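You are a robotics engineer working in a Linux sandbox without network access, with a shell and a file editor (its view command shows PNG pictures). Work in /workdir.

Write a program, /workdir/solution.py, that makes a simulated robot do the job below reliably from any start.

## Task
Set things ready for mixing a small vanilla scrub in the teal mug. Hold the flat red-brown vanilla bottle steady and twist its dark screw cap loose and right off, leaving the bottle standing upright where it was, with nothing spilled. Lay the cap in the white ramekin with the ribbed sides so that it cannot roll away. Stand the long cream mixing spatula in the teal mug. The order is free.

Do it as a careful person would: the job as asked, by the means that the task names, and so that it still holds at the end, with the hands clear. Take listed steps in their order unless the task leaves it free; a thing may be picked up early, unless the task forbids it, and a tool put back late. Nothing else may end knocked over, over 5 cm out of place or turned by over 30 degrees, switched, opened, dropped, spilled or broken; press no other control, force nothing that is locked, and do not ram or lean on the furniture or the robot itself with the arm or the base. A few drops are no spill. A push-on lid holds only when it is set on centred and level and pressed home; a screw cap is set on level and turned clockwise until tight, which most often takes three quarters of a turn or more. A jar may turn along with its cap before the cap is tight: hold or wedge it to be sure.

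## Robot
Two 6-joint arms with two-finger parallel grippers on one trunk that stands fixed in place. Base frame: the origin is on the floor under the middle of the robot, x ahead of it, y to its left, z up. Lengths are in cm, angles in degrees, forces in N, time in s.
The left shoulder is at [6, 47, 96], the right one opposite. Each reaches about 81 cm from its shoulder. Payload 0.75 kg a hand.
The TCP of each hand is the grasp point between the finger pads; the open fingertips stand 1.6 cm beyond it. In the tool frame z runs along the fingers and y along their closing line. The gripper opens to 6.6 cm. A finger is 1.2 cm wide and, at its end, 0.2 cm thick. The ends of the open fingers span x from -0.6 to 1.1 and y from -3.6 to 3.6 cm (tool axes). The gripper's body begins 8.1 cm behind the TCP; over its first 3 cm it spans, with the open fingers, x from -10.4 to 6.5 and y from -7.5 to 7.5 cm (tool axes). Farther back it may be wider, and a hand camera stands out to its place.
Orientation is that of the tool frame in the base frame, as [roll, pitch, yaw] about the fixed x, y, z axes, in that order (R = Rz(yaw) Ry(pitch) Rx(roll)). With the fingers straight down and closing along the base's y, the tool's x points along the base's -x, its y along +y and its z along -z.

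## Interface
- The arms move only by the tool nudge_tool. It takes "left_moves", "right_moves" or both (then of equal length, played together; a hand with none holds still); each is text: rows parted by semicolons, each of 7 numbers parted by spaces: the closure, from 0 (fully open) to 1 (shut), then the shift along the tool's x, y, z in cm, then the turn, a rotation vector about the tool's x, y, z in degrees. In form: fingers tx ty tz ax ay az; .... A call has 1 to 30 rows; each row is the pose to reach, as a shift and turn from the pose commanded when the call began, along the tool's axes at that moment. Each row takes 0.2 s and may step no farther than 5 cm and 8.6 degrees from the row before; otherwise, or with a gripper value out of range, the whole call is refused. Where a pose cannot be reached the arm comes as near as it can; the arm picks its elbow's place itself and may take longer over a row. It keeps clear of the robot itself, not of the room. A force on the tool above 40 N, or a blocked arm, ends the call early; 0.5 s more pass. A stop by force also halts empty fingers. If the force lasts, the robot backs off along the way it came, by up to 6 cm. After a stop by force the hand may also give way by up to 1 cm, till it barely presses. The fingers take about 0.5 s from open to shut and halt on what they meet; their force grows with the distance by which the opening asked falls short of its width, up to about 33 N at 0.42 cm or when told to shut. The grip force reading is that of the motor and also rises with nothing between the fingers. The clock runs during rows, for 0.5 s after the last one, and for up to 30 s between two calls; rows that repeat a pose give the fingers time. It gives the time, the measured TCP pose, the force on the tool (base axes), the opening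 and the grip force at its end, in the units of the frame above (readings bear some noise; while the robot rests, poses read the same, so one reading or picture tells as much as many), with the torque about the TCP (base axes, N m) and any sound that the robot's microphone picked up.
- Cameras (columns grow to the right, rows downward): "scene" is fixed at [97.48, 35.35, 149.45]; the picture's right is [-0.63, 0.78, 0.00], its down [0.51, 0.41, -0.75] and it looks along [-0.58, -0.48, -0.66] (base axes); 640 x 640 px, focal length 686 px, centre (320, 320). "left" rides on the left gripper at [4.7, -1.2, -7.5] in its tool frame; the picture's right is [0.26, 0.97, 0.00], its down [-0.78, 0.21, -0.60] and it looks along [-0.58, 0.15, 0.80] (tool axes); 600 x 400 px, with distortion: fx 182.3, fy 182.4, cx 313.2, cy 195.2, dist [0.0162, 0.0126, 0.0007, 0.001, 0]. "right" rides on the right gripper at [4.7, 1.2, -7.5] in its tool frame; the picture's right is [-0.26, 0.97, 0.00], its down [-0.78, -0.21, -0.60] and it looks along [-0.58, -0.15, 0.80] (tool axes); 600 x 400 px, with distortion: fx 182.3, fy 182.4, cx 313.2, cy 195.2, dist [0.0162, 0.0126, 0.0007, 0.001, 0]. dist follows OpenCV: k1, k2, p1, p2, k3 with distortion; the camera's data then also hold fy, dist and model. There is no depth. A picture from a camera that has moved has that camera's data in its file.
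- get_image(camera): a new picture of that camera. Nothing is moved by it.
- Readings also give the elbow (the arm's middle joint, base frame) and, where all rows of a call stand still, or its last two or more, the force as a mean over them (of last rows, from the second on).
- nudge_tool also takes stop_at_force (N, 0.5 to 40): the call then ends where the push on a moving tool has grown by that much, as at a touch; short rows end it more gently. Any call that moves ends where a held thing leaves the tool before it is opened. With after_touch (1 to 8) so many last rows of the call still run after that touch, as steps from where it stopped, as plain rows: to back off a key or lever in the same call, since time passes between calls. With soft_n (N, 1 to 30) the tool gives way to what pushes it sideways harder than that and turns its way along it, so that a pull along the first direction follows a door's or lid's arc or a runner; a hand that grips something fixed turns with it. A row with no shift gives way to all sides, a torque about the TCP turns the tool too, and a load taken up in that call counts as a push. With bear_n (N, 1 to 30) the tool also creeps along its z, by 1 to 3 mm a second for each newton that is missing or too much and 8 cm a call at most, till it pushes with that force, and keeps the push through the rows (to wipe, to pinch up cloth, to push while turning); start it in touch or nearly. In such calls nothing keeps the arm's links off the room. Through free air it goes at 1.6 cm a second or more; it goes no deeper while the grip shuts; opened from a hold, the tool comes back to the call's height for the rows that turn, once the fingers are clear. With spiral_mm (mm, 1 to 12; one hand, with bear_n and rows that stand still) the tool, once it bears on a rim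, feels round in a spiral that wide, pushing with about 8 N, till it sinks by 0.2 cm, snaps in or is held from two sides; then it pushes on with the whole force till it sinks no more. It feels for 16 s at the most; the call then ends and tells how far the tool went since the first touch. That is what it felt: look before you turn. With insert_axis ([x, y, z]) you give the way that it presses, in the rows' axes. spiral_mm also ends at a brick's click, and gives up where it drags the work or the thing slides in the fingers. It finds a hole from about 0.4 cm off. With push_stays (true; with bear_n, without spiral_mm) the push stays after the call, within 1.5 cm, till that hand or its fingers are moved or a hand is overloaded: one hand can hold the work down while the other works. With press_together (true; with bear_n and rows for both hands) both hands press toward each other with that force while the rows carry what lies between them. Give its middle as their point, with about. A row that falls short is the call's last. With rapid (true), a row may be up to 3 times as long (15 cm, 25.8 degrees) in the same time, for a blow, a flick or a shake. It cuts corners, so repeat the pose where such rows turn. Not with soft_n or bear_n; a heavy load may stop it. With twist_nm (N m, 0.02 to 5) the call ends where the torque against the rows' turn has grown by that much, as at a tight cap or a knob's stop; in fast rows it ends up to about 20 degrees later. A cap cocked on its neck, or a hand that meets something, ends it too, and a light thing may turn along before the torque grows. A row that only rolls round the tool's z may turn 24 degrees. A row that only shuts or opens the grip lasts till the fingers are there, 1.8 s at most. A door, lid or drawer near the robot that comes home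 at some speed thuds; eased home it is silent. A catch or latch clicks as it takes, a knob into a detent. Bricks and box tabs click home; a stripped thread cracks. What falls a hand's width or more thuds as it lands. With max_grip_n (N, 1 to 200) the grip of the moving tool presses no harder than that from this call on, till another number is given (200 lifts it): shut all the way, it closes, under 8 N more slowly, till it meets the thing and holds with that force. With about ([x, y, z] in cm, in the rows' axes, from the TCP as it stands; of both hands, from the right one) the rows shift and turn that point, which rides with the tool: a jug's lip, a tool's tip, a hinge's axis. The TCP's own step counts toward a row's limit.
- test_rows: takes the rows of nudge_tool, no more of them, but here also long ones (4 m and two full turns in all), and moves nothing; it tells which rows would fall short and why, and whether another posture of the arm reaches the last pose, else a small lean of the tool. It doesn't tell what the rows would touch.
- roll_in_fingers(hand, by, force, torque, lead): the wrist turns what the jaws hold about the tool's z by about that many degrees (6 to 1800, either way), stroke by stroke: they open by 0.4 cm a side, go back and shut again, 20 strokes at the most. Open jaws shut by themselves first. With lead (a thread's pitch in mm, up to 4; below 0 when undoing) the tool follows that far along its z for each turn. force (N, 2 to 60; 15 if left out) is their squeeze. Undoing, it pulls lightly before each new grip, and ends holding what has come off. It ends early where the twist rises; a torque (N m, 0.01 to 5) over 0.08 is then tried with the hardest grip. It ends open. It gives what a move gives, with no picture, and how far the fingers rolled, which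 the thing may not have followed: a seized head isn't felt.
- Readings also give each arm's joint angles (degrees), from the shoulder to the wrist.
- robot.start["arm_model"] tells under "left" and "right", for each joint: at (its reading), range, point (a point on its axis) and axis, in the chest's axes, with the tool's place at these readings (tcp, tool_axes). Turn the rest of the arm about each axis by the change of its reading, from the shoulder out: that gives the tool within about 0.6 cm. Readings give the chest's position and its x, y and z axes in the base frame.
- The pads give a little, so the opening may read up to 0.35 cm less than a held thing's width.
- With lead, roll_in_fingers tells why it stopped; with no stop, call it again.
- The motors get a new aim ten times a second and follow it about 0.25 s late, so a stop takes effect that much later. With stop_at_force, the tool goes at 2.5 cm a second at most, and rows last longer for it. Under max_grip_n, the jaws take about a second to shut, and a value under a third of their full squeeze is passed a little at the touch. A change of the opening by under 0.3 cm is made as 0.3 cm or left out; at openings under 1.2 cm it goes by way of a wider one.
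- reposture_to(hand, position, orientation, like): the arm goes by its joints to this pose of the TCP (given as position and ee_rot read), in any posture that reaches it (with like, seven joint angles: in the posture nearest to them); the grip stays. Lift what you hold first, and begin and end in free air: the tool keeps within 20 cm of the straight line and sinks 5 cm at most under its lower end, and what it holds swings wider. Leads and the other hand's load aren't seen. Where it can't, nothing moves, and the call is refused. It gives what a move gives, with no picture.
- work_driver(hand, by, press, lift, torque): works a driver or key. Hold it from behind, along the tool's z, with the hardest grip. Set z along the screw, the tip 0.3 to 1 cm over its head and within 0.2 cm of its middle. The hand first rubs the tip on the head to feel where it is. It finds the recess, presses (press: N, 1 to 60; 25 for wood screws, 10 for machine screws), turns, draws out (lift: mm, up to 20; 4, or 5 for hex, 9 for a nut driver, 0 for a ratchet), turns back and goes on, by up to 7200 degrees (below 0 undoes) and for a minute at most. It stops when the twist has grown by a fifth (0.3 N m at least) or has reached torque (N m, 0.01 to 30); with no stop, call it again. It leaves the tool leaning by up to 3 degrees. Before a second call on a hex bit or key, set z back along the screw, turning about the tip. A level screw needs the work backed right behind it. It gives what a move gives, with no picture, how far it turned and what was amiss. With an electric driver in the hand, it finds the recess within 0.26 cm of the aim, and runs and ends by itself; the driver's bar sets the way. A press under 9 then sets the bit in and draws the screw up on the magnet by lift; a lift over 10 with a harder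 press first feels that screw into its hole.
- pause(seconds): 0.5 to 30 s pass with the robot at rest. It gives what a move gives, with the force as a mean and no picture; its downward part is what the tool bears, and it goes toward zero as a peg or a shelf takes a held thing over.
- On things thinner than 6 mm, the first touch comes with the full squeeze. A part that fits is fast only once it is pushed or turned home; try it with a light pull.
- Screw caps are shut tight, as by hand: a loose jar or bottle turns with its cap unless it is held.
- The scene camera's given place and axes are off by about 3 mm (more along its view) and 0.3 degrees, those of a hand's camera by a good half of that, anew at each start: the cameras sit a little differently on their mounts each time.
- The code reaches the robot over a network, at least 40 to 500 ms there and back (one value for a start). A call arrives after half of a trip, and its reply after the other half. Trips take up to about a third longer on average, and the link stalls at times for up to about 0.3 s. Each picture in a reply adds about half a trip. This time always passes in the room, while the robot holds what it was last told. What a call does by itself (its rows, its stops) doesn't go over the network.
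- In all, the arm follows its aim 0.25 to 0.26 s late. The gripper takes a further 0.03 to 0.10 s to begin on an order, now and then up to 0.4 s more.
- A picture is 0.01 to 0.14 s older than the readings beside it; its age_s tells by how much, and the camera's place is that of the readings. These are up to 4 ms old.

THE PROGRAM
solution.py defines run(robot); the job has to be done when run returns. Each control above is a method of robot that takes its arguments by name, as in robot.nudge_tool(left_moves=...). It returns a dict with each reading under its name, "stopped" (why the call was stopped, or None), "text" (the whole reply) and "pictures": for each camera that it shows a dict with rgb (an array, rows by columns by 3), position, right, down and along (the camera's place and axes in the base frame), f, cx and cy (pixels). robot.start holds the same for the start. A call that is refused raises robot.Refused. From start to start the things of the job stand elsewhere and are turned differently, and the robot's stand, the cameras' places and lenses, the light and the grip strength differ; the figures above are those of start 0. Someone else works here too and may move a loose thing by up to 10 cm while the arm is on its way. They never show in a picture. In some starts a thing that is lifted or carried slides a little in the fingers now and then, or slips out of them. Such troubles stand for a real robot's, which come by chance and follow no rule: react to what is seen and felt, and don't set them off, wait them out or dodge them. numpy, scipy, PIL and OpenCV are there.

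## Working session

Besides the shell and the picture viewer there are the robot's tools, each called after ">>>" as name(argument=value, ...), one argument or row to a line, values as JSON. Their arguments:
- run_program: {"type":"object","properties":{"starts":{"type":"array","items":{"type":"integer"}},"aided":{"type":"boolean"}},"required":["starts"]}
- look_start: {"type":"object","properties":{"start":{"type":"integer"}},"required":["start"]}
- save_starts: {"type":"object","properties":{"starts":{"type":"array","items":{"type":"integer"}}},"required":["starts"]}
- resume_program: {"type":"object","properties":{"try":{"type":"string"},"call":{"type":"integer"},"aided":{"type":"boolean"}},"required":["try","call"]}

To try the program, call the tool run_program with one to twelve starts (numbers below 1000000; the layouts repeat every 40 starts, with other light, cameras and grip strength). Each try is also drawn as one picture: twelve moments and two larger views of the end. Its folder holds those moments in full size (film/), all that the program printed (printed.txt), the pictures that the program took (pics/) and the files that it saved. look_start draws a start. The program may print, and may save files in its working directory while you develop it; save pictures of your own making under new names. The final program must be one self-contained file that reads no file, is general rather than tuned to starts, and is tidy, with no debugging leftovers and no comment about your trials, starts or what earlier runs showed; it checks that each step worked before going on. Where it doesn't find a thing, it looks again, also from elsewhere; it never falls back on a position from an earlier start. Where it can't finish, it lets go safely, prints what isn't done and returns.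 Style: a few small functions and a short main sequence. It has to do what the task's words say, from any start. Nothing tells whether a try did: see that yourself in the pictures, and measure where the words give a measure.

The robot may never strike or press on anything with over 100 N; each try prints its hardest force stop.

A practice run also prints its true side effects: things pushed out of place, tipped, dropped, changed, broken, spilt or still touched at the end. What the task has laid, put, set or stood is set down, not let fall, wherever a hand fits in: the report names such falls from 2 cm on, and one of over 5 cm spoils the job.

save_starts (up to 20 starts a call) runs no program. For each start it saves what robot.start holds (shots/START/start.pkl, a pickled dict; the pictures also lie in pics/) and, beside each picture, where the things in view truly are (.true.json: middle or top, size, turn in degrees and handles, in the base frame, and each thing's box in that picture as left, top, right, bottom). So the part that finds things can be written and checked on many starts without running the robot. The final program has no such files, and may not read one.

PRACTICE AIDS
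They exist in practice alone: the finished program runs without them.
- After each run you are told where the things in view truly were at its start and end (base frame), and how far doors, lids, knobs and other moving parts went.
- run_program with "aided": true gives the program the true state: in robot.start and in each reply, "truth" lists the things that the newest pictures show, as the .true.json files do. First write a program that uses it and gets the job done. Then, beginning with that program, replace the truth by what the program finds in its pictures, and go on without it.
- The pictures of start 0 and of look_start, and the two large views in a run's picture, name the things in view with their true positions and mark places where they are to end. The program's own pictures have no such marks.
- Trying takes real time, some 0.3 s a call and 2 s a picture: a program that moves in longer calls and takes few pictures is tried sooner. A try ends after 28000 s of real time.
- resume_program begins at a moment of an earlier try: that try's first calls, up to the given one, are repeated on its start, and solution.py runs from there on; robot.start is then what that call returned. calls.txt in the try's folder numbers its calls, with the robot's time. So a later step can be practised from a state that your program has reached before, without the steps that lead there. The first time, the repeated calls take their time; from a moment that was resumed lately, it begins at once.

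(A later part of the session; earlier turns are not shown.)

```bash
cd /workdir && ls runs | tail -6; cat dev/mk.sh; cat runs/042_start239/notes.txt | head -120
```

```text
041_start279
041_start319
042_start199
042_start239
042_start279
042_start319
#!/bin/bash
# mk.sh [final | extra files...]
cd /workdir
python - "$@" <<'P'
import sys,glob,re
parts=[open(f).read().rstrip('\n') for f in sorted(glob.glob('src/[a-y]_*.py'))]
if sys.argv[1:]!=['final']: parts+=[open(f'dev/{n}.py').read().strip('\n') for n in sys.argv[1:]+['wrap']]
text='\n\n\n'.join(parts)+'\n'
if sys.argv[1:]==['final']:
    text=''.join(l for l in text.splitlines(True) if not re.match(r'\s*(if [^:]*: )?note\(',l))
    assert 'note(' not in text and 'tr()' not in text and '_P.' not in text
open('solution.py','w').write(text)
P
python -m py_compile solution.py && wc -l solution.py
[2] swing left [ 0.1  0.  -0.1  0.   0.2  0. ]
[4] swing right [-0.1 -0.8  0.   0.1  0.  -0.4]
[5] find mug 1 1.1745897390782067 [ 53.43 -11.08  76.  ]
[5] find bottle 1 1.0055174229565667 [51.77 10.92 76.  ]
[5] find ramekin 1 0.5543691413437317 [65.49 42.07 76.  ]
[5] find spatula 1 1.0692084872343024 [63.55 18.19 76.  ]
[7] swing left [-0.18  0.72 -1.24 -0.    0.55 -0.4 ]
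[8] find ramekin 1 0.5706672091783513 [65.78 41.83 76.  ]
[9] look left [-1.06  0.11  0.02  2.41  2.42 -0.4   0.43  0.11  0.09 -0.03  0.42 -0.11] None
[11] swing left [ 0.04 -0.41  1.64 -0.08 -1.22  0.13]
[12] find ramekin 1 0.6512691624753768 [64.52 41.14 76.  ]
[13] look left [-1.18  0.12 -0.17  2.65  2.97 -0.55  0.74 -0.06  0.17 -0.18  0.77 -0.14] None
[15] swing left [-0.01  0.08 -0.86 -0.1   0.63  0.1 ]
[16] find ramekin 1 0.6256602731505342 [64.9  41.29 76.  ]
[17] look left [-1.33  0.09 -0.15  2.82  3.06 -0.75  0.8  -0.06  0.16 -0.13  0.72 -0.12] None
[20] swing left [ 0.  -0.7  0.   0.   0.  -0.1]
[22] swing right [ 0.03  0.26 -0.35 -0.    0.19  0.3 ]
[23] find ramekin 1 1.0325731888780705 [33.18 13.23 76.  ]
[24] look right [-0.03 -0.18 -0.09  0.52 -1.23 -3.23  0.06 -0.21 -0.03  0.16 -0.03  0.24] None
[26] swing right [-0.04  0.62 -1.2   0.08  0.31 -0.05]
[27] look right [-0.06 -0.19 -0.14  0.51 -1.23 -3.27 -0.03 -0.28 -0.03  0.1  -0.01  0.14] None
[29] swing right [-0.01 -0.54  1.34 -0.06 -0.03  0.  ]
[30] look right [-0.08 -0.16 -0.19  0.54 -1.19 -3.33  0.01 -0.28 -0.01  0.15  0.07  0.25] None
[33] swing right [ 0.3 -0.8  0.   0.  -0.1  0. ]
[33] doubtful []
[33] plan_uncapping 120.8 ('left', 2.5, np.float64(25.0), array([ -5.,   0., -30.]), False)
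[36] swing left [-0.15 -0.32  0.12 -0.02 -0.49 -0.13]
[37] check mug 1.00 1.17 [0.01 0.01 0.  ]
[37] check capped bottle 1.00 1.01 [0.06 0.01 0.  ]
[37] check spatula 1.00 1.05 [-0.07 -0.05  0.  ]
[37] check ramekin 0.00 0.00 [0. 0. 0.]
[38] look left [-1.24  0.12 -0.43  2.71  3.43 -0.67  0.9  -0.13  0.09 -0.14  0.65 -0.25] [51.66 10.91 76.  ]
[38] missing? left capped bottle 48 0.96
[40] look left [-1.25  0.13 -0.42  2.72  3.4  -0.7   0.85 -0.12  0.08 -0.12  0.5  -0.22] [51.63 10.94 76.  ]
[40] missing? left capped bottle 49 0.85
[44] look left [-1.27  0.15 -0.49  2.73  3.42 -0.72  0.89 -0.13 -0.02 -0.4   0.49 -0.15] [51.69 10.98 76.  ]
[44] missing? left capped bottle 52 0.89
[48] at [ 0.01 -0.03  0.05 -0.11 -0.18 -0.23]
[49] took capped bottle 2.46 [-0.09 -0.1   0.04 -0.07 -0.09 -0.37] ext [51.4, 11.3, 81.1] -77.0 cap [51.4, 11.3, 85.8] -77.0 pat [63.3, 18.6, 76.2] 43.0
[54] set [ 0.   -0.18  0.05 -0.41 -0.05 -0.09] 2.46 ext [46.9, 11.3, 81.1] -108.0 cap [46.9, 11.3, 85.8] -108.0 pat [63.3, 18.6, 76.2] 43.0
[57] let_go [2.34 3.34 3.98 5.09 5.97]
[60] swing left [ 0.1 -1.2  0.3 -0.1  0.4  0.1]
[60] plan_uncapping 23.9 ('right', 2.5, np.float64(75.0), array([0., 0., 0.]), True)
[63] crossed right [-0.03 -1.02  0.5   0.45  0.76 -0.6 ] 4
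[65] swing right [ 0.09  0.26 -0.39 -0.73 -0.5   0.5 ]
[66] check mug 1.00 1.07 [0.02 0.01 0.  ]
[66] check capped bottle 0.45 0.84 [ 0.28 -0.07  0.  ]
[66] check spatula 1.00 1.04 [-0.09 -0.08  0.  ]
[66] check ramekin 1.00 1.06 [ 0.02 -0.01  0.  ]
[67] look right [-0.26 -0.03 -0.11  0.88 -1.41 -3.99 -0.19 -0.39  0.09  0.12 -0.36 -0.23] [47.1  10.84 76.  ]
[67] missing? right capped bottle 56 0.90
[69] look right [-0.28 -0.13 -0.16  0.78 -1.11 -3.94 -0.04 -0.15 -0.09  0.17 -0.5  -0.37] [47.34 11.06 76.  ]
[69] missing? right capped bottle 55 0.76
[73] look right [-0.23 -0.05 -0.28  0.84 -1.19 -3.96 -0.19 -0.3   0.04 -0.05 -0.05 -0.57] [47.22 11.11 76.  ]
[73] missing? right capped bottle 55 0.93
[76] at [-0.02  0.   -0.13 -0.17 -0.11  0.11]
[77] took capped bottle 2.48 [ 0.01  0.   -0.11 -0.13 -0.18  0.03] ext [46.9, 11.3, 81.1] -109.0 cap [46.9, 11.3, 85.8] -109.0 pat [63.3, 18.6, 76.2] 43.0
[81] swing left [-0.06 -0.07  0.03  0.06 -0.38 -0.  ]
[82] look left [-1.28  0.19 -0.41  2.62  3.28 -0.78  0.93 -0.3   0.21 -0.56  0.62 -0.11] None
[84] look left [-1.28  0.2  -0.43  2.62  3.29 -0.77  0.93 -0.35  0.27 -0.48  0.63 -0.09] None
[86] look left [-1.28  0.2  -0.43  2.63  3.3  -0.76  0.92 -0.39  0.29 -0.35  0.63 -0.08] None
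[90] stroke 0 2.23 [-0.01  0.06 -0.16] ext [47.0, 11.4, 81.1] -108.0 cap [47.0, 11.4, 85.8] -108.0 pat [63.3, 18.6, 76.2] 43.0
[91] turned [-0.12  0.08  0.14] [0.3  0.13 0.05] ext [47.1, 11.4, 81.3] -109.0 cap [47.1, 11.4, 86.0] -59.0 pat [63.3, 18.6, 76.2] 43.0
[95] stroke 50.0 2.23 [ 0.04  0.15 -0.12] ext [47.1, 11.4, 81.1] -108.0 cap [47.1, 11.4, 85.8] -59.0 pat [63.3, 18.6, 76.2] 43.0
[96] turned [-0.03  0.11 -0.03] [ 0.42  0.06 -0.04] ext [47.3, 11.3, 81.1] -109.0 cap [47.3, 11.3, 85.9] -9.0 pat [63.3, 18.6, 76.2] 43.0
[99] stroke 100.0 2.23 [0.11 0.03 0.02] ext [47.3, 11.3, 81.1] -109.0 cap [47.3, 11.3, 85.9] -9.0 pat [63.3, 18.6, 76.2] 43.0
[100] turned [-0.03  0.01  0.03] [ 0.51 -0.03 -0.15] ext [47.4, 11.2, 81.1] -109.0 cap [47.4, 11.2, 85.9] 41.0 pat [63.3, 18.6, 76.2] 43.0
[105] stroke 150.0 2.21 [-0.02 -0.08 -0.02] ext [47.4, 11.2, 81.1] -109.0 cap [47.4, 11.2, 85.9] 41.0 pat [63.3, 18.6, 76.2] 43.0
[106] turned [-0.13 -0.02  0.05] [ 0.66 -0.09 -0.1 ] ext [47.4, 11.2, 81.1] -109.0 cap [47.4, 11.2, 86.0] 90.0 pat [63.3, 18.6, 76.2] 43.0
[109] stroke 200.0 2.21 [ 0.07  0.02 -0.01] ext [47.4, 11.2, 81.1] -109.0 cap [47.4, 11.2, 86.0] 91.0 pat [63.3, 18.6, 76.2] 43.0
[110] turned [-0.01  0.01  0.04] [ 0.66 -0.09 -0.1 ] ext [47.5, 11.1, 81.1] -109.0 cap [47.5, 11.1, 86.1] 140.0 pat [63.3, 18.6, 76.2] 43.0
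[113] stroke 250.0 2.23 [ 0.03 -0.02  0.04] ext [47.5, 11.2, 81.1] -109.0 cap [47.5, 11.2, 86.0] 140.0 pat [63.3, 18.6, 76.2] 43.0
[114] turned [-0.09 -0.05  0.12] [ 0.76 -0.16 -0.1 ] ext [47.6, 11.1, 81.1] -109.0 cap [47.7, 11.1, 86.1] -170.0 pat [63.3, 18.6, 76.2] 43.0
[117] stroke 300.0 2.23 [0.08 0.01 0.  ] ext [47.6, 11.1, 81.1] -109.0 cap [47.6, 11.1, 86.1] -169.0 pat [63.3, 18.6, 76.2] 43.0
[118] turned [ 0.01 -0.01  0.1 ] [ 0.87 -0.24 -0.09] ext [47.7, 11.0, 81.1] -109.0 cap [47.8, 11.0, 86.2] -120.0 pat [63.3, 18.6, 76.2] 43.0
[121] stroke 350.0 2.23 [-0.12 -0.05 -0.07] ext [47.7, 11.1, 81.1] -109.0 cap [47.7, 11.0, 86.2] -119.0 pat [63.3, 18.6, 76.2] 43.0
[122] turned [-0.12 -0.05 -0.03] [ 0.86 -0.23 -0.1 ] ext [47.7, 11.0, 81.1] -109.0 cap [47.8, 11.0, 86.2] -69.0 pat [63.3, 18.6, 76.2] 43.0
[125] pull 1.23 level 75.71 [-0.03  0.03  1.18] 2.23 ext [47.7, 11.1, 81.1] -109.0 cap [47.8, 11.0, 87.3] -69.0 pat [63.3, 18.6, 76.2] 43.0
[126] put_in 12.0 inf None
[130] swing left [ 0.15 -0.13  0.28 -0.21 -0.26  0.1 ]
[131] check mug 1.00 1.12 [0.02 0.01 0.  ]
[131] check bottle 0.00 0.00 [0. 0. 0.]
[131] check spatula 1.00 1.06 [-0.04 -0.14  0.  ]
[131] check ramekin 0.79 0.99 [0.07 0.01 0.  ]
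[132] look left [-1.47  0.44 -0.9   2.57  3.43 -0.84  0.83 -0.54  0.28 -0.37  0.71 -0.15] None
[134] check mug 1.00 1.11 [0.02 0.01 0.  ]
[134] check bottle 0.00 0.00 [0. 0. 0.]
[134] check spatula 1.00 1.03 [-0.06 -0.16  0.  ]
[134] check ramekin 0.77 1.05 [ 0.13 -0.04  0.  ]
[135] look left [-1.45  0.45 -0.9   2.56  3.43 -0.83  0.89 -0.5   0.36 -0.43  0.81 -0.11] None
[137] check mug 1.00 1.13 [0.02 0.01 0.  ]
[137] check bottle 0.00 0.00 [0. 0. 0.]
[137] check spatula 1.00 1.03 [-0.06 -0.15  0.  ]
[137] check ramekin 0.63 0.96 [ 0.2  -0.08  0.  ]
[138] look left [-1.45  0.43 -0.88  2.56  3.4  -0.83  0.93 -0.52  0.43 -0.54  0.63 -0.09] None
[139] stow [-0.09  0.17 -0.15  0.24  0.18  0.04] ext [47.6, 11.1, 81.1] -109.0 cap [32.7, 14.0, 78.2] -9.0 pat [63.3, 18.6, 76.2] 43.0
[141] let_go [1.85 3.35 3.78 4.82 8.68]
[144] look left [-1.46  0.39 -0.83  2.46  3.46 -0.83  1.02 -0.42  0.37  0.15  0.34 -0.12] None
[146] swing left [-0.1 -0.6 -0.2  0.   0.1 -0.3]
[147] cap_in left 0.05740656
[149] let_go [2.47 5.36 4.74 5.39 8.66]
[152] crossed right [ 0.3   0.95 -0.39 -0.76 -0.21  0.54] 4
[154] swing right [-0.1 -0.6  0.   0.6  0.  -0.6]
[157] swing left [-0.29  0.13 -0.52 -0.11 -0.13 -0.18]
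[158] check mug 1.00 1.19 [0.03 0.01 0.  ]
[158] check bottle 0.81 0.88 [ 0.58 -0.51  0.  ]
[158] check spatula 1.00 1.06 [-0.08 -0.16  0.  ]
[158] check ramekin 0.00 0.00 [0. 0. 0.]
[159] look left [-1.48  0.52 -0.98  2.03  3.6  -0.72  0.69 -0.35  0.31 -0.37  0.85 -0.09] [47.79 10.76 76.  ]
[159] missing? left bottle 58 0.96
[161] look left [-1.47  0.55 -1.01  2.04  3.63 -0.71  0.67 -0.32  0.3  -0.61  1.06 -0.06] [47.72 10.77 76.  ]
[161] missing? left bottle 59 0.91
[163] look left [-1.5   0.51 -0.96  2.02  3.61 -0.73  0.75 -0.26  0.36 -0.6   1.14 -0.22] [47.81 10.86 76.  ]
[163] missing? left bottle 60 0.95
[163] at [ 0.08  0.02  0.09  0.16 -0.18 -0.63]
[164] took bottle 2.48 [ 0.16 -0.12  0.09 -0.18 -0.32 -0.94] ext [47.8, 11.0, 81.1] -108.0 cap [32.7, 14.1, 77.5] -9.0 pat [63.3, 18.6, 76.2] 43.0
[169] set [ 0.16 -0.11  0.23 -0.32 -0.42  0.  ] 2.48 ext [51.4, 11.2, 81.1] -75.0 cap [32.7, 14.1, 77.5] -9.0 pat [63.3, 18.6, 76.2] 43.0
[172] let_go [2.36 3.24 3.91 5.16 5.99]
[175] swing left [ 0.  -1.1  0.  -0.1 -0.2  0.1]
[175] plan_stowing inf spatula None
```

View /workdir/runs/042_start239/film.png

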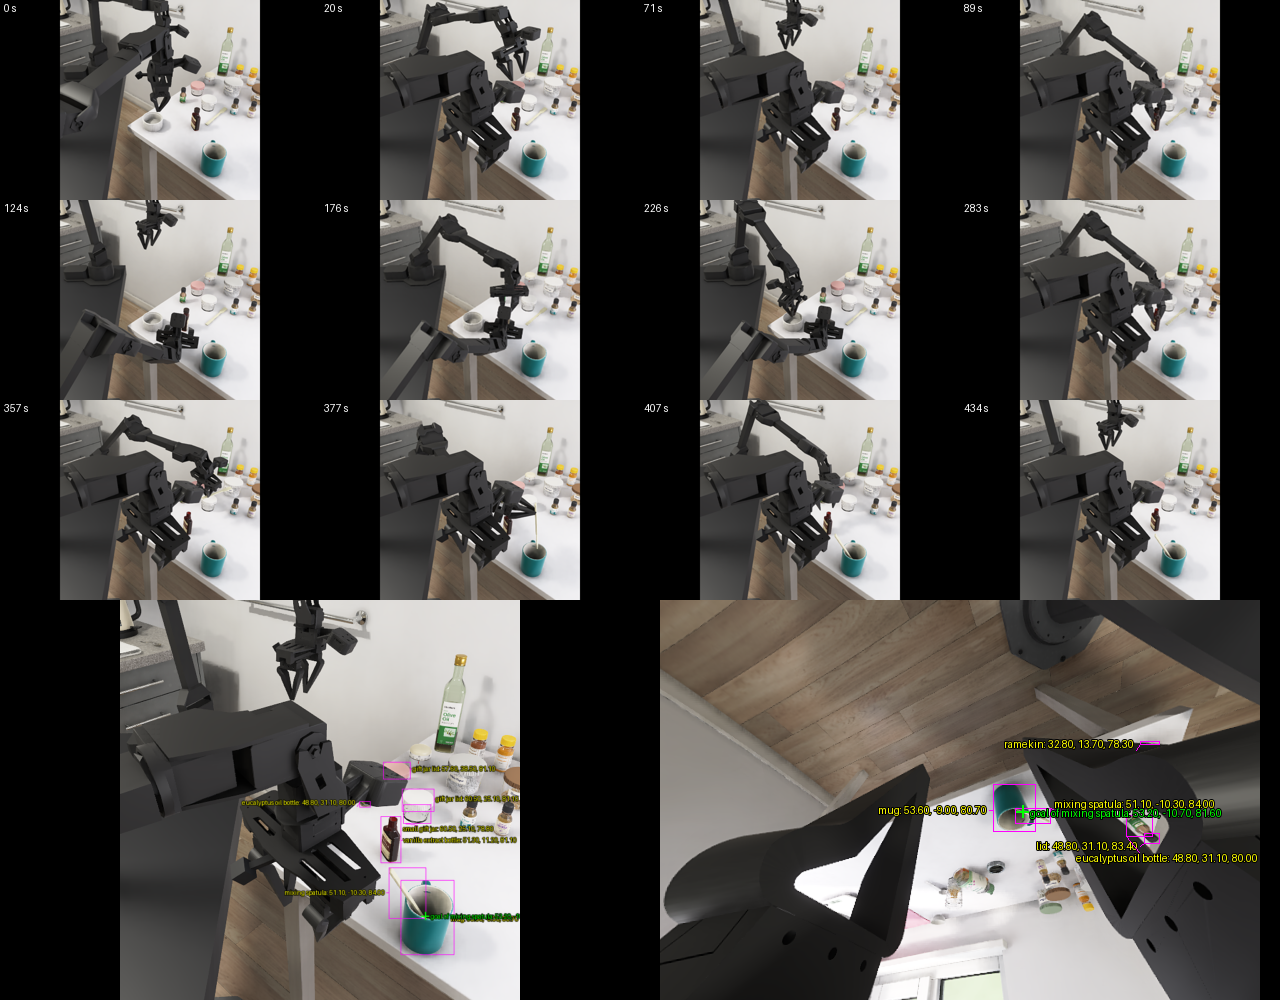

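```bash
cd /workdir && sed -n 120,200p runs/042_start239/notes.txt | cut -c1-200; bash dev/mk.sh final && python dev/lint.py | grep -v "undefined top\|unused \[\]"; diff final_v1.py solution.py; cp solution.py final_v2.py
```

```text
[175] plan_stowing inf spatula None
[175] plan_stowing 45.6 spatula ('left', np.float64(-6.0), np.float64(30.0), (np.float64(-18.0), np.float64(3.0)), None)
[175] plan_stowing 67.7 spatula ('left', np.float64(-6.0), np.float64(20.0), (np.float64(-18.0), np.float64(3.0)), None)
[175] plan_stowing 68.9 spatula ('left', np.float64(-4.0), np.float64(20.0), (np.float64(-18.0), np.float64(3.0)), None)
[175] plan_making_way 65.6154431383471 125.85446814070963 [-3.84 -1.85  0.    0.    0.    0.  ]
[179] swing left [ 0.03  0.24 -0.33  0.05 -0.19  0.01]
[180] check mug 1.00 1.18 [-0.03  0.02  0.  ]
[180] check bottle 1.00 1.10 [-0.25 -0.22  0.  ]
[180] check spatula 1.00 1.02 [-0.09 -0.08  0.  ]
[180] check ramekin 0.00 0.00 [0. 0. 0.]
[181] look left [-1.4   0.59 -1.05  2.    3.54 -0.68  0.87 -0.38  0.41 -0.66  0.7  -0.3 ] [51.63 10.99 76.  ]
[181] missing? left bottle 45 1.00
[183] look left [-1.39  0.59 -1.05  2.    3.56 -0.67  0.88 -0.42  0.36 -0.68  0.73 -0.34] [51.62 10.97 76.  ]
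[183] missing? left bottle 45 0.99
[186] look left [-1.39  0.57 -1.04  2.01  3.54 -0.63  0.88 -0.4   0.43 -0.94  0.86 -0.33] [51.63 10.95 76.  ]
[186] missing? left bottle 36 1.00
[186] at [ 0.01 -0.04  0.13 -0.16 -0.    0.72]
[187] took bottle 2.46 [ 0.05 -0.04  0.07 -0.38  0.03  0.69] ext [51.3, 11.0, 81.1] -75.0 cap [32.7, 14.1, 77.5] -9.0 pat [63.3, 18.6, 76.2] 43.0
[192] set [ 0.02 -0.11  0.03 -0.37 -0.08  0.04] 2.46 ext [47.6, 9.1, 81.1] -76.0 cap [32.7, 14.1, 77.5] -9.0 pat [63.3, 18.6, 76.2] 43.0
[195] let_go [2.23 3.12 3.8  5.   5.84]
[199] swing left [ 0.1 -1.   0.  -0.3  0.   0.1]
[199] plan_stowing 67.3 spatula ('left', np.float64(-6.0), np.float64(20.0), (np.float64(-18.0), np.float64(3.0)), None)
[202] swing left [-0.08  0.27 -0.73  0.46  0.36 -0.37]
[203] check mug 1.00 1.18 [-0.03  0.02  0.  ]
[203] check bottle 0.72 1.15 [-0.19 -0.31  0.  ]
[203] check spatula 1.00 1.03 [-0.07 -0.15  0.  ]
[203] check ramekin 0.00 0.00 [0. 0. 0.]
[204] look left [-1.43  0.66 -1.07  2.36  3.4  -0.75  0.77 -0.38  0.35 -1.02  0.99 -0.4 ] [63.84 18.44 76.  ]
[204] missing? left spatula 67 0.99
[206] look left [-1.43  0.7  -1.1   2.45  3.4  -0.68  0.79 -0.37  0.26 -1.02  0.82 -0.52] [63.8  18.48 76.  ]
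[206] missing? left spatula 66 1.00
[208] look left [-1.43  0.73 -1.12  2.49  3.41 -0.63  0.82 -0.38  0.17 -0.91  0.59 -0.6 ] [63.76 18.53 76.  ]
[208] missing? left spatula 65 1.00
[209] touch 0.6 -0.11170581824782744 [-14.2, 8.9, 10.0]
[211] touch 0.6 -0.2932656535874685 [-0.6, -3.0, 9.9]
[211] at [-1.88  2.82 -0.01 -0.46 -0.2   3.07]
[212] took spatula 1.24 [-1.85  2.9  -0.08 -0.34 -0.37  3.41] ext [47.6, 9.1, 81.1] -76.0 cap [32.7, 14.1, 77.5] -9.0 pat [62.4, 20.4, 76.3] 28.0
[216] hanging [0. 0.] 0.00 [ 725. 2967.  -48.] [ 725. 2967.  -48.]
[216] put_in 3.6 inf None
[219] swing left [ 0.01 -0.12  0.13 -0.3  -0.25  0.11]
[222] hanging [0. 0.] 0.00 [ 428. 2825.  438.] [ 428. 2825.  438.]
[223] check mug 0.94 1.21 [-0.03  0.02  0.  ]
[223] check bottle 0.29 1.18 [-0.15 -0.13  0.  ]
[223] check ramekin 0.00 0.00 [0. 0. 0.]
[224] look left [-1.62  0.73 -1.08  2.72  3.69 -0.86  0.94 -0.47  0.19 -0.7   0.26 -0.6 ] None
[229] check mug 0.94 1.23 [-0.    0.04  0.  ]
[229] check bottle 0.22 1.17 [-0.1   0.05  0.  ]
[229] check ramekin 0.00 0.00 [0. 0. 0.]
[230] look left [-1.63  0.72 -1.08  2.75  3.71 -0.84  0.97 -0.46  0.18 -0.69  0.27 -0.62] None
[233] check mug 0.91 1.08 [0.01 0.05 0.  ]
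[233] check bottle 0.00 0.00 [0. 0. 0.]
[233] check ramekin 0.00 0.00 [0. 0. 0.]
[234] look left [-1.66  0.69 -1.07  2.74  3.73 -0.85  1.01 -0.53  0.21 -0.69  0.46 -0.6 ] None
[235] stow [0.04 0.05 0.09 0.04 0.09 0.03] ext [47.6, 9.1, 81.1] -76.0 pat [52.1, -10.4, 86.2] -20.0
[237] let_go [2.   4.65 3.31 3.13 9.79]
[240] look left [-1.64  0.68 -1.09  2.77  3.79 -0.86  1.03 -0.41  0.26 -0.61  0.59 -0.38] None
[243] swing left [ 0.1 -1.1 -0.1 -0.3  0.2  0.2]
[244] spatula_in left 0.14092417
[244] spatula_in scene 0.802543
[247] swing left [-0.13  0.03 -0.04 -0.03 -0.35 -0.23]
[248] check mug 1.00 1.14 [0.03 0.06 0.  ]
[248] check bottle 0.72 1.15 [-0.19 -0.3   0.  ]
[248] check ramekin 0.00 0.00 [0. 0. 0.]
[249] look left [-1.66  0.68 -1.06  2.63  3.98 -0.75  0.94 -0.34  0.34 -0.36  0.75 -1.35] [48.08  8.7  76.  ]
[249] missing? left bottle 58 0.90
[251] look left [-1.66  0.68 -1.06  2.65  4.   -0.73  0.93 -0.37  0.43 -0.24  0.85 -1.38] [48.09  8.69 76.  ]
[251] missing? left bottle 59 0.90
[253] look left [-1.65  0.68 -1.07  2.64  4.   -0.75  0.89 -0.36  0.39 -0.49  0.71 -1.34] [48.1   8.75 76.  ]
[253] missing? left bottle 60 0.91
[255] at [ 0.12  0.08 -0.02  0.16 -0.09  0.13]
[256] took bottle 2.46 [ 0.16  0.1   0.01 -0.01 -0.01  0.21] ext [47.8, 9.2, 81.1] -76.0 pat [51.1, -10.3, 84.0] -22.0
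[262] set [ 0.08 -0.01  0.02 -0.22 -0.1   0.15] 2.46 ext [51.3, 11.2, 81.1] -75.0 pat [51.1, -10.3, 84.0] -22.0
[265] let_go [2.31 3.19 3.87 5.07 5.9 ]
[268] swing left [-0.1 -0.9  0.   0.1 -0.1 -0.2]
[269] check mug 1.00 1.14 [-0.    0.07  0.  ]
[269] check bottle 1.00 1.10 [-0.2  -0.14  0.  ]
[269] check ramekin 0.00 0.00 [0. 0. 0.]
[269] cpu 50
1756 solution.py
unused top []
attrs never read set()
big align 35
1096c1096
< SPATULA_RIM = np.array([(x, side * (.85 + x / 50), 0) for x in np.linspace(-8.6, 8.6, 18) for side in (-1, 1)])
---
> SPATULA_RIM = np.array([(x, side * (.85 + x / 50), 1) for x in np.linspace(-8.6, 8.6, 18) for side in (-1, 1)])
1131c1131,1132
<         cost += crowding(gaps(bench.round_about(thing), [step.place(SPATULA_RIM) for step in swept]).min() + .5)
---
>         rims = [step.place(SPATULA_RIM) for step in swept]
>         cost += crowding(gaps(bench.round_about(thing), rims, filled=True).min() + .5)
```

```bash
cd /workdir && sed -n 1,480p solution.py
```

```text
"""Uncap the vanilla bottle, lay the cap in the ramekin, stand the spatula in the mug.

Lengths are in cm and angles in degrees, in the robot's base frame. The scene camera
finds the things; each hand's camera then tells where that hand truly is among them.
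"""
import collections
import contextlib
import copy
import functools
import itertools
import math
from dataclasses import dataclass, replace

import cv2
import numpy as np
from scipy import ndimage
from scipy.linalg import block_diag
from scipy.spatial.distance import cdist
from scipy.spatial.transform import Rotation

TABLE = 76.0
UP = np.array([0.0, 0.0, 1.0])
SIDE = {"left": -1, "right": 1}


class Trouble(Exception):
    """A step did not work out."""


class Stopped(Trouble):
    """A move ended early."""


# ---------------------------------------------------------------- poses and kinematics

def spin(vector):
    """Rotation matrix of a rotation vector."""
    return cv2.Rodrigues(np.radians(vector))[0]


def turn_of(matrix):
    """Rotation vector of a rotation matrix."""
    return Rotation.from_matrix(matrix).as_rotvec(degrees=True)


def rz(angle):
    c, s = math.cos(math.radians(angle)), math.sin(math.radians(angle))
    return np.array([[c, -s, 0], [s, c, 0], [0, 0, 1]])


def ry(angle):
    c, s = math.cos(math.radians(angle)), math.sin(math.radians(angle))
    return np.array([[c, 0, s], [0, 1, 0], [-s, 0, c]])


def bearing(vector):
    return np.degrees(np.arctan2(vector[1], vector[0]))


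def aim(heading, tilt=0, roll=0):
    """Tool axes with the fingers tilted from straight down toward a heading."""
    return rz(heading) @ ry(180 - tilt) @ rz(roll)


@dataclass(frozen=True)
class Pose:
    p: np.ndarray
    R: np.ndarray

    def __matmul__(self, other):
        return Pose(self.p + self.R @ other.p, self.R @ other.R)

    def inverse(self):
        return Pose(-self.R.T @ self.p, self.R.T)

    def place(self, points):
        return self.p + np.asarray(points) @ self.R.T

    def moved(self, shift, turn=None):
        """Shifted, and turned about its own origin, along the base's axes."""
        return Pose(self.p + shift, self.R if turn is None else spin(turn) @ self.R)

    def offset_to(self, other):
        return np.r_[other.p - self.p, turn_of(other.R @ self.R.T)]

    def span_to(self, other):
        """The length of the way to another pose, with 2.5 degrees counted as 1 cm."""
        offset = self.offset_to(other)
        return max(np.linalg.norm(offset[:3]), np.linalg.norm(offset[3:]) / 2.5)

    def back(self, distance):
        """Drawn back along its own z."""
        return self.moved(-distance * self.R[:, 2])

    def toward(self, other, shares):
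        """Poses on the straight way to another one."""
        offset = self.offset_to(other)
        return [self.moved(share * offset[:3], share * offset[3:]) for share in shares]


def on_table(x, y, yaw=0, height=0):
    return Pose(np.array([x, y, TABLE + height]), rz(yaw))


UPPER_ARM, FOREARM, HAND, ELBOW_BEND = 30.59, 30.0, 19.97, 11.31
JOINT_LOW = np.array([-174, -103, 20, -174, -104, -174])
JOINT_HIGH = np.array([174, 69.8, 174, 174, 125, 174])


def in_range(q, margin=0):
    return np.all((JOINT_LOW + margin < q) & (q < JOINT_HIGH - margin))


def shoulder(side):
    return np.array([6.0, -47.0 * SIDE[side], 96.0])


def forward(side, q):
    """Tool pose and elbow point at six joint angles."""
    s = SIDE[side]
    waist = rz(s * q[0])
    elbow = shoulder(side) + UPPER_ARM * (waist @ ry(q[1] + ELBOW_BEND))[:, 2]
    forearm = waist @ ry(q[1] + q[2])
    R = forearm @ rz(s * q[3]) @ ry(q[4]) @ rz(s * q[5])
    return Pose(elbow + FOREARM * forearm[:, 2] + HAND * R[:, 2], R), elbow


def postures(side, pose):
    """The joint angles that reach a tool pose: two sets, or none."""
    s = SIDE[side]
    wrist = pose.p - HAND * pose.R[:, 2] - shoulder(side)
    cosine = (wrist @ wrist - UPPER_ARM ** 2 - FOREARM ** 2) / (2 * UPPER_ARM * FOREARM)
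    if abs(cosine) > 1:
        return []
    bend = np.arccos(cosine)
    lean = np.arctan2(np.hypot(*wrist[:2]), wrist[2]) - np.arctan2(
        FOREARM * np.sin(bend), UPPER_ARM + FOREARM * cosine)
    arm = [s * bearing(wrist), np.degrees(lean) - ELBOW_BEND, np.degrees(bend) + ELBOW_BEND]
    W = (rz(bearing(wrist)) @ ry(arm[1] + arm[2])).T @ pose.R
    pitch = np.degrees(np.arccos(np.clip(W[2, 2], -1, 1)))
    return [np.array(arm + [s * bearing(k * W[:2, 2]), k * pitch, s * bearing(k * W[2, :2] * [-1, 1])])
            for k in (1, -1)]


FINGER_BALLS = 24


@functools.lru_cache
def hand_balls(opening):
    """The gripper as balls (x, y, z, radius) in the tool frame, the fingers first."""
    finger = [(0, .3, 1, .6), (0, .4, -.3, .9), (-.7, .9, -1.8, 1), (.7, .9, -1.8, 1), (-1.2, 1.1, -3.2, 1.2),
              (1.3, 1.1, -3.2, 1.2), *[(x, y, z, 1.3) for x in (-1.6, 0, 1.7) for y, z in ((1.4, -4.7), (1.7, -6.4))]]
    balls = [(x, s * (y + opening / 2), z, r) for s in (-1, 1) for x, y, z, r in finger]
    balls += [(s * (2.3 - .17 * abs(y)), y, -8.5, 1.3) for s in (-1, 0, 1) for y in np.linspace(-6.4, 6.4, 9)]
    balls += [(x, y, z, .6) for x in (-1.8, 1.8) for y in (-7, 7) for z in (-7.8, -9.3)]
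    balls += [(5.4, y, -8.3, 1.1) for y in (-1.3, 1.3)]
    balls += [(x, y, z, 1.3) for y in (-1.1, 1.1)
              for x, z in [(-9.4, -11), (-9.9, -12), (-7.6, -12), (-8, -13), (-5, -12.8)]]
    return np.array(balls + [(0, 0, z, 3.2) for z in (-12, -15, -18, -20)])


def arm_balls(side, tool, elbow, opening):
    """Gripper, forearm and upper arm as balls in the base frame."""
    hand, steps, wrist = hand_balls(opening), np.arange(1, 9)[:, None] / 8, tool.back(HAND).p
    centres = [tool.place(hand[:, :3]), wrist + steps * (elbow - wrist), elbow + steps * (shoulder(side) - elbow)]
    return np.column_stack([np.concatenate(centres), np.append(hand[:, 3], [3.6] * 16)])


def apart(balls, others):
    """The least gap between two sets of balls."""
    return (cdist(balls[:, :3], others[:, :3]) - balls[:, 3:] - others[:, 3]).min()


# ---------------------------------------------------------------- shapes and pictures

def drum(radius, *heights, long=0.0, wide=0.0):
    """Corner points of a cylinder, or of a box with rounded upright edges."""
    a = np.radians(np.arange(7.5, 360, 15))
    rim = np.c_[radius * np.cos(a) + long * np.sign(np.cos(a)), radius * np.sin(a) + wide * np.sign(np.sin(a))]
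    return np.concatenate([np.c_[rim, np.full(len(a), z)] for z in heights])


def plate(outline, thickness):
    """Corner points of a flat part, from (x, half width) pairs."""
    return np.array([(x, s * w, z) for x, w in outline for s in (-1, 1) for z in (0, thickness)])


CAP_SEAT, BARE_NECK = 9.0, 1.9


@dataclass(frozen=True)
class Shape:
    """A bulk to keep clear of, and convex parts with mouths that a colour cue sets off in pictures.

    The bulk is a rounded box: half length and half width of its core, radius, height, and if it is hollow.
    Where the shape truly is, edges back about the usual share of its outline.
    """
    bulk: tuple
    cue: str = ""
    parts: tuple = ()
    mouths: tuple = ()
    usual: float = .9


BODY = np.r_[drum(.8, .05, 6.8, long=1.5, wide=.4), drum(.95, 7.9)]
SPATULA = (plate([(-8.68, .5), (-8.45, .71), (2.9, .43)], .35),
           plate([(2.9, .5), (4.6, 1.03), (8.3, 1.03), (8.73, .7)], .2))
SHAPES = {
    "capped bottle": Shape((1.2, 0, 1.25, 10.5, False), "dark",
                           (BODY, drum(.95, 7.9, 9), drum(1.17, 9.05, 10.42))),
    "bottle": Shape((1.2, 0, 1.25, 10.2, False), "dark", (BODY, drum(.95, 7.9, 10.2)), (), .8),
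    "cap": Shape((0, 0, 1.2, 1.5, False), "dark", (drum(1.17, .05, 1.42),)),
    "mug": Shape((0, 0, 3.9, 9.5, True), "teal", (np.r_[drum(3.83, .55, 9.6), drum(3.45, .05)],),
                 (drum(3.75, 9.5),), .55),
    "handle": Shape((1.4, 0, .7, 8.7, False), "teal", (plate([(-1.8, .5), (1.9, .5)], 8.6),)),
    "ramekin": Shape((0, 0, 4.45, 4.6, True), "light", (), (drum(4.07, 4.5),)),
    "spatula": Shape((7.8, 0, 1, .5, False), "cream", SPATULA),
    "any lean": Shape((0, 0, 7.3, 6, False)),
    "end": Shape((), "cream", (plate([(-8.68, .5), (-8.45, .71), (-4, .6)], .35),)),
    "jar": Shape((0, 0, 3.7, 5.9, False), "either", (drum(3.1, .1, 4.5),), (drum(3.65, 5.8),)),
    "vial": Shape((0, 0, 1.6, 8.3, False), "dark", (drum(1.5, .1, 5.2), drum(1.05, 6.5, 8.25))),
    "table": Shape((200, 200, 0, 40, False)),
    "stand": Shape((30, 60, 0, 7.3, False)),
}
FINGER = np.array([(x, y, z) for x, z, *sides in [
    (-.6, 1.7, 0, .3), (.7, 1.7, 0, .3), (2.8, -4.2, .3, 2.3), (2.4, -5.2, .3, 4), (2.5, -8, .4, 4.2),
    (-2.7, -8, .5, 4.2), (-2.7, -4, .4, 2.3)] for y in sides])


def colour_cues(rgb, white):
    """Pictures in which a step of 1 is a clear edge of the thing that the cue stands for."""
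    r, g, b = np.moveaxis(cv2.GaussianBlur(rgb, (0, 0), .7) / white, 2, 0)
    light = (r + g + b) / 3
    return {"dark": -np.minimum(g, .9) / .12,
            "teal": np.maximum(g - r, .01) / .04,
            "light": np.log(np.maximum(light, .3)) / .05,
            "either": np.log(np.maximum(g, .1)) / .02,
            "cream": np.clip((g - b - 1.5 * np.maximum(r - g, 0)) / light.clip(.6), 0, .2) / .025}


class View:
    """A picture, the pose of its camera and the pixels that the robot hides."""

    def __init__(self, name, picture):
        self.name = name
        axes = np.array([picture[k] for k in ("right", "down", "along")]).T
        self.camera = Pose(np.array(picture["position"], float), Rotation.from_matrix(axes).as_matrix())
        self.focal = np.array([picture["f"], picture.get("fy", picture["f"])])
        self.centre = np.array([picture["cx"], picture["cy"]]) - .5
        self.lens = picture.get("dist", np.zeros(5))
        self.rgb = np.asarray(picture["rgb"], np.float32)
        self.hidden = np.zeros(self.rgb.shape[:2], np.uint8)
        self.white = self.table_colour()
        self.cues = colour_cues(self.rgb, self.white)
        self.edge_cache = {}

    def project(self, points, camera=None):
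        camera = camera or self.camera
        local = (points - camera.p) @ camera.R
        x, y = np.moveaxis(np.clip(local[..., :2] / np.maximum(local[..., 2:], .05), -2.2, 2.2), -1, 0)
        k1, k2, p1, p2, _ = self.lens
        rr = x * x + y * y
        gain = 1 + k1 * rr + k2 * rr * rr
        bent = [x * gain + 2 * p1 * x * y + p2 * (rr + 2 * x * x), y * gain + p1 * (rr + 2 * y * y) + 2 * p2 * x * y]
        return np.stack(bent, -1) * self.focal + self.centre

    def pick(self, image, pixels, outside=0):
        """Values of an image at the nearest pixels."""
        u, v = np.moveaxis(np.rint(pixels).astype(int), -1, 0)
        height, width = image.shape[:2]
        inside = (u >= 0) & (u < width) & (v >= 0) & (v < height)
        return np.where(inside, image[v.clip(0, height - 1), u.clip(0, width - 1)], outside)

    def table_colour(self):
        x, y = np.mgrid[25:80:1., -45:45:1.]
        pixels = self.project(np.stack([x, y, np.full_like(x, TABLE)], -1).reshape(-1, 3))
        colours = np.stack([self.pick(self.rgb[..., k], pixels, -1) for k in range(3)], -1)
        colours = colours[colours[:, 0] >= 0]
        if len(colours) < 50:
            colours = self.rgb[::8, ::8].reshape(-1, 3)
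        return np.median(colours[colours.sum(1) >= np.percentile(colours.sum(1), 70)], 0).clip(40)

    def in_front(self, points):
        local = (points - self.camera.p) @ self.camera.R
        return 2.2 * local[:, 2] > np.hypot(local[:, 0], local[:, 1])

    def shadow(self, *bodies):
        """The pixels that convex bodies cover. They are given by their corners and may reach behind the camera."""
        mask = np.zeros_like(self.hidden)
        for corners in bodies:
            front = self.in_front(corners)
            if not front.all():
                steps, inner = np.linspace(0, 1, 12)[:, None, None, None], corners[front, None]
                corners = (inner + steps * (corners[~front] - inner)).reshape(-1, 3)
                corners = corners[self.in_front(corners)]
            if len(corners):
                cv2.fillConvexPoly(mask, cv2.convexHull(np.rint(self.project(corners)).astype(np.int32)), 1)
        return mask

    def hide_balls(self, balls):
        depth = (balls[:, :3] - self.camera.p) @ self.camera.R[:, 2]
        for centre, size, z in zip(self.project(balls[:, :3]), balls[:, 3] + .6, depth):
            if z > size:
                cv2.circle(self.hidden, tuple(map(int, centre)), int(self.focal[0] * size / z), 1, -1)

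    def without(self, things):
        """The same view with some things hidden."""
        view, shapes = copy.copy(self), [SHAPES[thing.shape] for thing in things]
        corners = [np.concatenate([*shape.parts, *shape.mouths]) for shape in shapes]
        bodies = [thing.pose.place(np.r_[points, points * [1, 1, 0]]) for thing, points in zip(things, corners)]
        view.hidden, view.edge_cache = cv2.dilate(self.shadow(*bodies), np.ones((9, 9))) | self.hidden, {}
        return view

    def hide_fingers(self, tool, opening):
        self.hidden |= self.shadow(*(tool.place((FINGER + [0, opening / 2, 0]) * [1, s, 1]) for s in (-1, 1)))

    def edges(self, cue, reach):
        """For eight outward directions: how clear an edge of a cue lies within reach of each pixel."""
        if (cue, reach) not in self.edge_cache:
            gx, gy = (cv2.Sobel(self.cues[cue], cv2.CV_32F, *d, scale=1 / 8) for d in ((1, 0), (0, 1)))
            disc = cv2.getStructuringElement(cv2.MORPH_ELLIPSE, (2 * reach + 1,) * 2)
            maps = []
            for a in np.radians(np.arange(0, 360, 45)):
                along, across = -gx * np.cos(a) - gy * np.sin(a), gx * np.sin(a) - gy * np.cos(a)
                along = abs(along) if cue == "either" else along
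                clear = np.clip(along - .7 * abs(across), 0, 1) * (self.hidden == 0)
                maps.append(cv2.blur(cv2.dilate(clear.astype(np.float32), disc), (reach, reach)))
            self.edge_cache[cue, reach] = maps
        return self.edge_cache[cue, reach]


@dataclass(eq=False)
class Thing:
    shape: str
    pose: Pose


def outline(view, thing, count=70):
    """Points along a thing's outline in a view (in the thing's frame) and their outward normals."""
    shape, loops = SHAPES[thing.shape], []
    for corners in (*shape.parts, *shape.mouths):
        pixels = view.project(thing.pose.place(corners)).astype(np.float32)
        ring = cv2.convexHull(pixels, returnPoints=False)[:, 0]
        loops.append((corners[np.r_[ring, ring[0]]], pixels[np.r_[ring, ring[0]]]))
    spacing = np.clip(sum(cv2.arcLength(pixels, False) for _, pixels in loops) / count, .1, 12)
    points, normals = [], []
    for n, (corners, pixels) in enumerate(loops):
        steps = np.diff(pixels, axis=0)
        run = np.r_[0, np.cumsum(np.linalg.norm(steps, axis=1) + 1e-6)]
        at = np.arange(spacing / 2, run[-1], spacing)
        side = np.searchsorted(run, at) - 1
        spots = np.stack([np.interp(at, run, corners[:, k]) for k in range(3)], 1)
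        outward = steps[side][:, ::-1] * [1, -1] / np.diff(run)[side, None]
        if n < len(shape.parts):
            free = [all(cv2.pointPolygonTest(other, tuple(beyond), False) < 0 for _, other in loops)
                    for beyond in view.project(thing.pose.place(spots)) + 1.5 * outward]
            spots, outward = spots[free], outward[free]
        points.append(spots)
        normals.append(outward if n < len(shape.parts) else -outward)
    return np.concatenate(points), np.concatenate(normals)


def edge_score(view, thing, pixels, normals, reach):
    """How well edges back an outline, for each of many placings of it in the picture."""
    maps = view.edges(SHAPES[thing.shape].cue, reach)
    bins = np.rint(bearing(normals.T) / 45).astype(int) % 8
    return sum(view.pick(maps[b], pixels[..., bins == b, :]).sum(-1) for b in range(8)) / max(len(bins), 1)


def edge_offsets(view, thing, pixels, normals, reach):
    """Distance along each normal to the best edge, and how clear that edge is (0 to 1)."""
    steps = np.arange(-reach - 2, reach + 3)
    line = (pixels[:, None] + steps[:, None] * normals[:, None]).astype(np.float32)
    values = cv2.remap(view.cues[SHAPES[thing.shape].cue], line, None, cv2.INTER_LINEAR, None, cv2.BORDER_REPLICATE)
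    fall = (values[:, :-2] - values[:, 2:]) / 2
    peak = (fall[:, 1:-1] >= fall[:, :-2]) & (fall[:, 1:-1] >= fall[:, 2:])
    merit = peak * fall[:, 1:-1].clip(0, 1.5) * np.exp(-.5 * (steps[2:-2] / reach) ** 2)
    best, rows = merit.argmax(1), np.arange(len(pixels))
    before, top, after = (fall[rows, best + k] for k in range(3))
    offset = best - reach + np.clip(.5 * (after - before) / (2 * top - before - after + 1e-6), -.5, .5)
    return offset, np.clip(1.5 * top - .25, 0, 1) * (merit.max(1) > 0)


def outline_in_sight(view, thing):
    """The points, normals and pixels of the part of an outline that the robot does not hide."""
    points, normals = outline(view, thing)
    pixels = view.project(thing.pose.place(points))
    seen = (view.pick(view.hidden, pixels + 3 * normals, 1) + view.pick(view.hidden, pixels - 2 * normals, 1)) == 0
    return points[seen], normals[seen], pixels[seen]


def backing(view, thing):
    """The share of a thing's outline that is in sight, and how well edges back that (about 1 if it is there)."""
    points, normals, pixels = outline_in_sight(view, thing)
    if len(points) < 5:
        return 0.0, 0.0
    offset, clear = edge_offsets(view, thing, pixels, normals, 3)
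    backed = np.mean(clear * np.exp(-.5 * (offset / 1.3) ** 2))
    return len(points) / len(outline(view, thing)[0]), backed / SHAPES[thing.shape].usual


def in_sight(view, thing):
    return len(outline_in_sight(view, thing)[0]) > 12


def missing(view, thing):
    """Tell if enough of a thing's outline is in sight, and yet most of that has no edge near it."""
    _, normals, pixels = outline_in_sight(view, thing)
    reach = int(np.clip(.3 * view.focal[0] / np.linalg.norm(thing.pose.p - view.camera.p), 3, 7))
    return in_sight(view, thing) and edge_score(view, thing, pixels, normals, reach) < .53 * SHAPES[thing.shape].usual


def align(view, things, slacks, tool=None, sway=np.zeros((6, 0)), guess=(), reaches=(8, 6, 4, 3, 2, 2)):
    """Shift things, and the tool that bears the camera, till outlines and edges agree.

    A slack is how far a thing may be off (x, y, z, and the turns about them); the columns of sway
    are the ways in which the tool may be off. Gives how much of each way it is, and the doubt left.
    """
    start = [tool or view.camera] + [thing.pose for thing in things]
    mount, ways = start[0].inverse() @ view.camera, sway.shape[1]
    spread = block_diag(sway, *map(np.diag, slacks))
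    state = np.r_[guess, np.zeros(spread.shape[1] - len(guess))]
    for reach in (*reaches, None):
        poses = [pose.moved(x[:3], x[3:]) for pose, x in zip(start, (spread @ state).reshape(-1, 6))]
        view.camera = poses[0] @ mount if tool else view.camera
        for thing, pose in zip(things, poses[1:]):
            thing.pose = pose
        if reach is None:
            return state[:ways], np.linalg.inv(firmness)[:ways, :ways]
        firmness, pull = np.eye(len(state)), -state
        for n, thing in enumerate(things, 1):
            points, normals, pixels = outline_in_sight(view, thing)
            if not len(points):
                continue
            offset, clear = edge_offsets(view, thing, pixels, normals, reach)
            rates = np.zeros((len(points), len(spread)))
            for k, step in enumerate(np.eye(6) * .01):
                moved = view.project(thing.pose.moved(step[:3], step[3:]).place(points))
                rates[:, 6 * n + k] = ((moved - pixels) * normals).sum(1) * 100
                if tool:
                    moved = view.project(thing.pose.place(points), poses[0].moved(step[:3], step[3:]) @ mount)
                    rates[:, k] = ((moved - pixels) * normals).sum(1) * 100
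            rates = rates @ spread
            weight = clear / (1 + (2.5 * offset / reach) ** 2) / 1.5 ** 2
            firmness += rates.T @ (weight[:, None] * rates)
            pull = pull + rates.T @ (weight * offset)
        state = state + np.linalg.solve(firmness, pull)


def register(view, things, tool, sway):
    """A first guess for align: of many ways in which the tool may be off, the one that edges back best."""
    guesses = np.random.default_rng(0).normal(size=(4000, sway.shape[1])) * np.linspace(0, 2, 4000)[:, None] ** .3
    offsets = guesses @ sway.T
    turns, scores = Rotation.from_rotvec(offsets[:, 3:], degrees=True).as_matrix(), -.012 * (guesses ** 2).sum(1)
    for thing in things:
        points, normals = outline(view, thing, 30)
        as_seen = (thing.pose.place(points) - tool.p - offsets[:, None, :3]) @ turns + tool.p
        scores += edge_score(view, thing, view.project(as_seen), normals, 5)
    return guesses[scores.argmax()]


WORK_AREA = list(itertools.product(range(28, 80, 15), range(-45, 46, 15)))
STANDING = np.array([2, 2, 0, 0, 0, 20])
YAWS = {"capped bottle": range(0, 180, 30), "bottle": range(0, 180, 30), "spatula": range(0, 360, 6)}


def search(view, shape, tries=6):
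    """The likeliest poses of a shape that stands on the table."""
    block = np.mgrid[-7:8:1., -7:8:1., 0:1].reshape(3, -1).T
    guesses = []
    for (x, y), yaw in itertools.product(WORK_AREA, YAWS.get(shape, [0])):
        thing = Thing(shape, on_table(x, y, yaw))
        reach = int(np.clip(.6 * view.focal[0] / np.linalg.norm(thing.pose.p - view.camera.p), 3, 8)) // 2 * 2 + 1
        points, normals = outline(view, thing, 40)
        scores = edge_score(view, thing, view.project(thing.pose.place(points) + block[:, None]), normals, reach)
        guesses.append((scores.max(), Thing(shape, thing.pose.moved(block[scores.argmax()]))))
    found = []
    for _, thing in sorted(guesses, key=lambda guess: -guess[0]):
        alike = sum(np.linalg.norm(thing.pose.p - other.pose.p) < 3 for other in found)
        if len(found) < tries and alike < (3 if shape in YAWS else 1):
```

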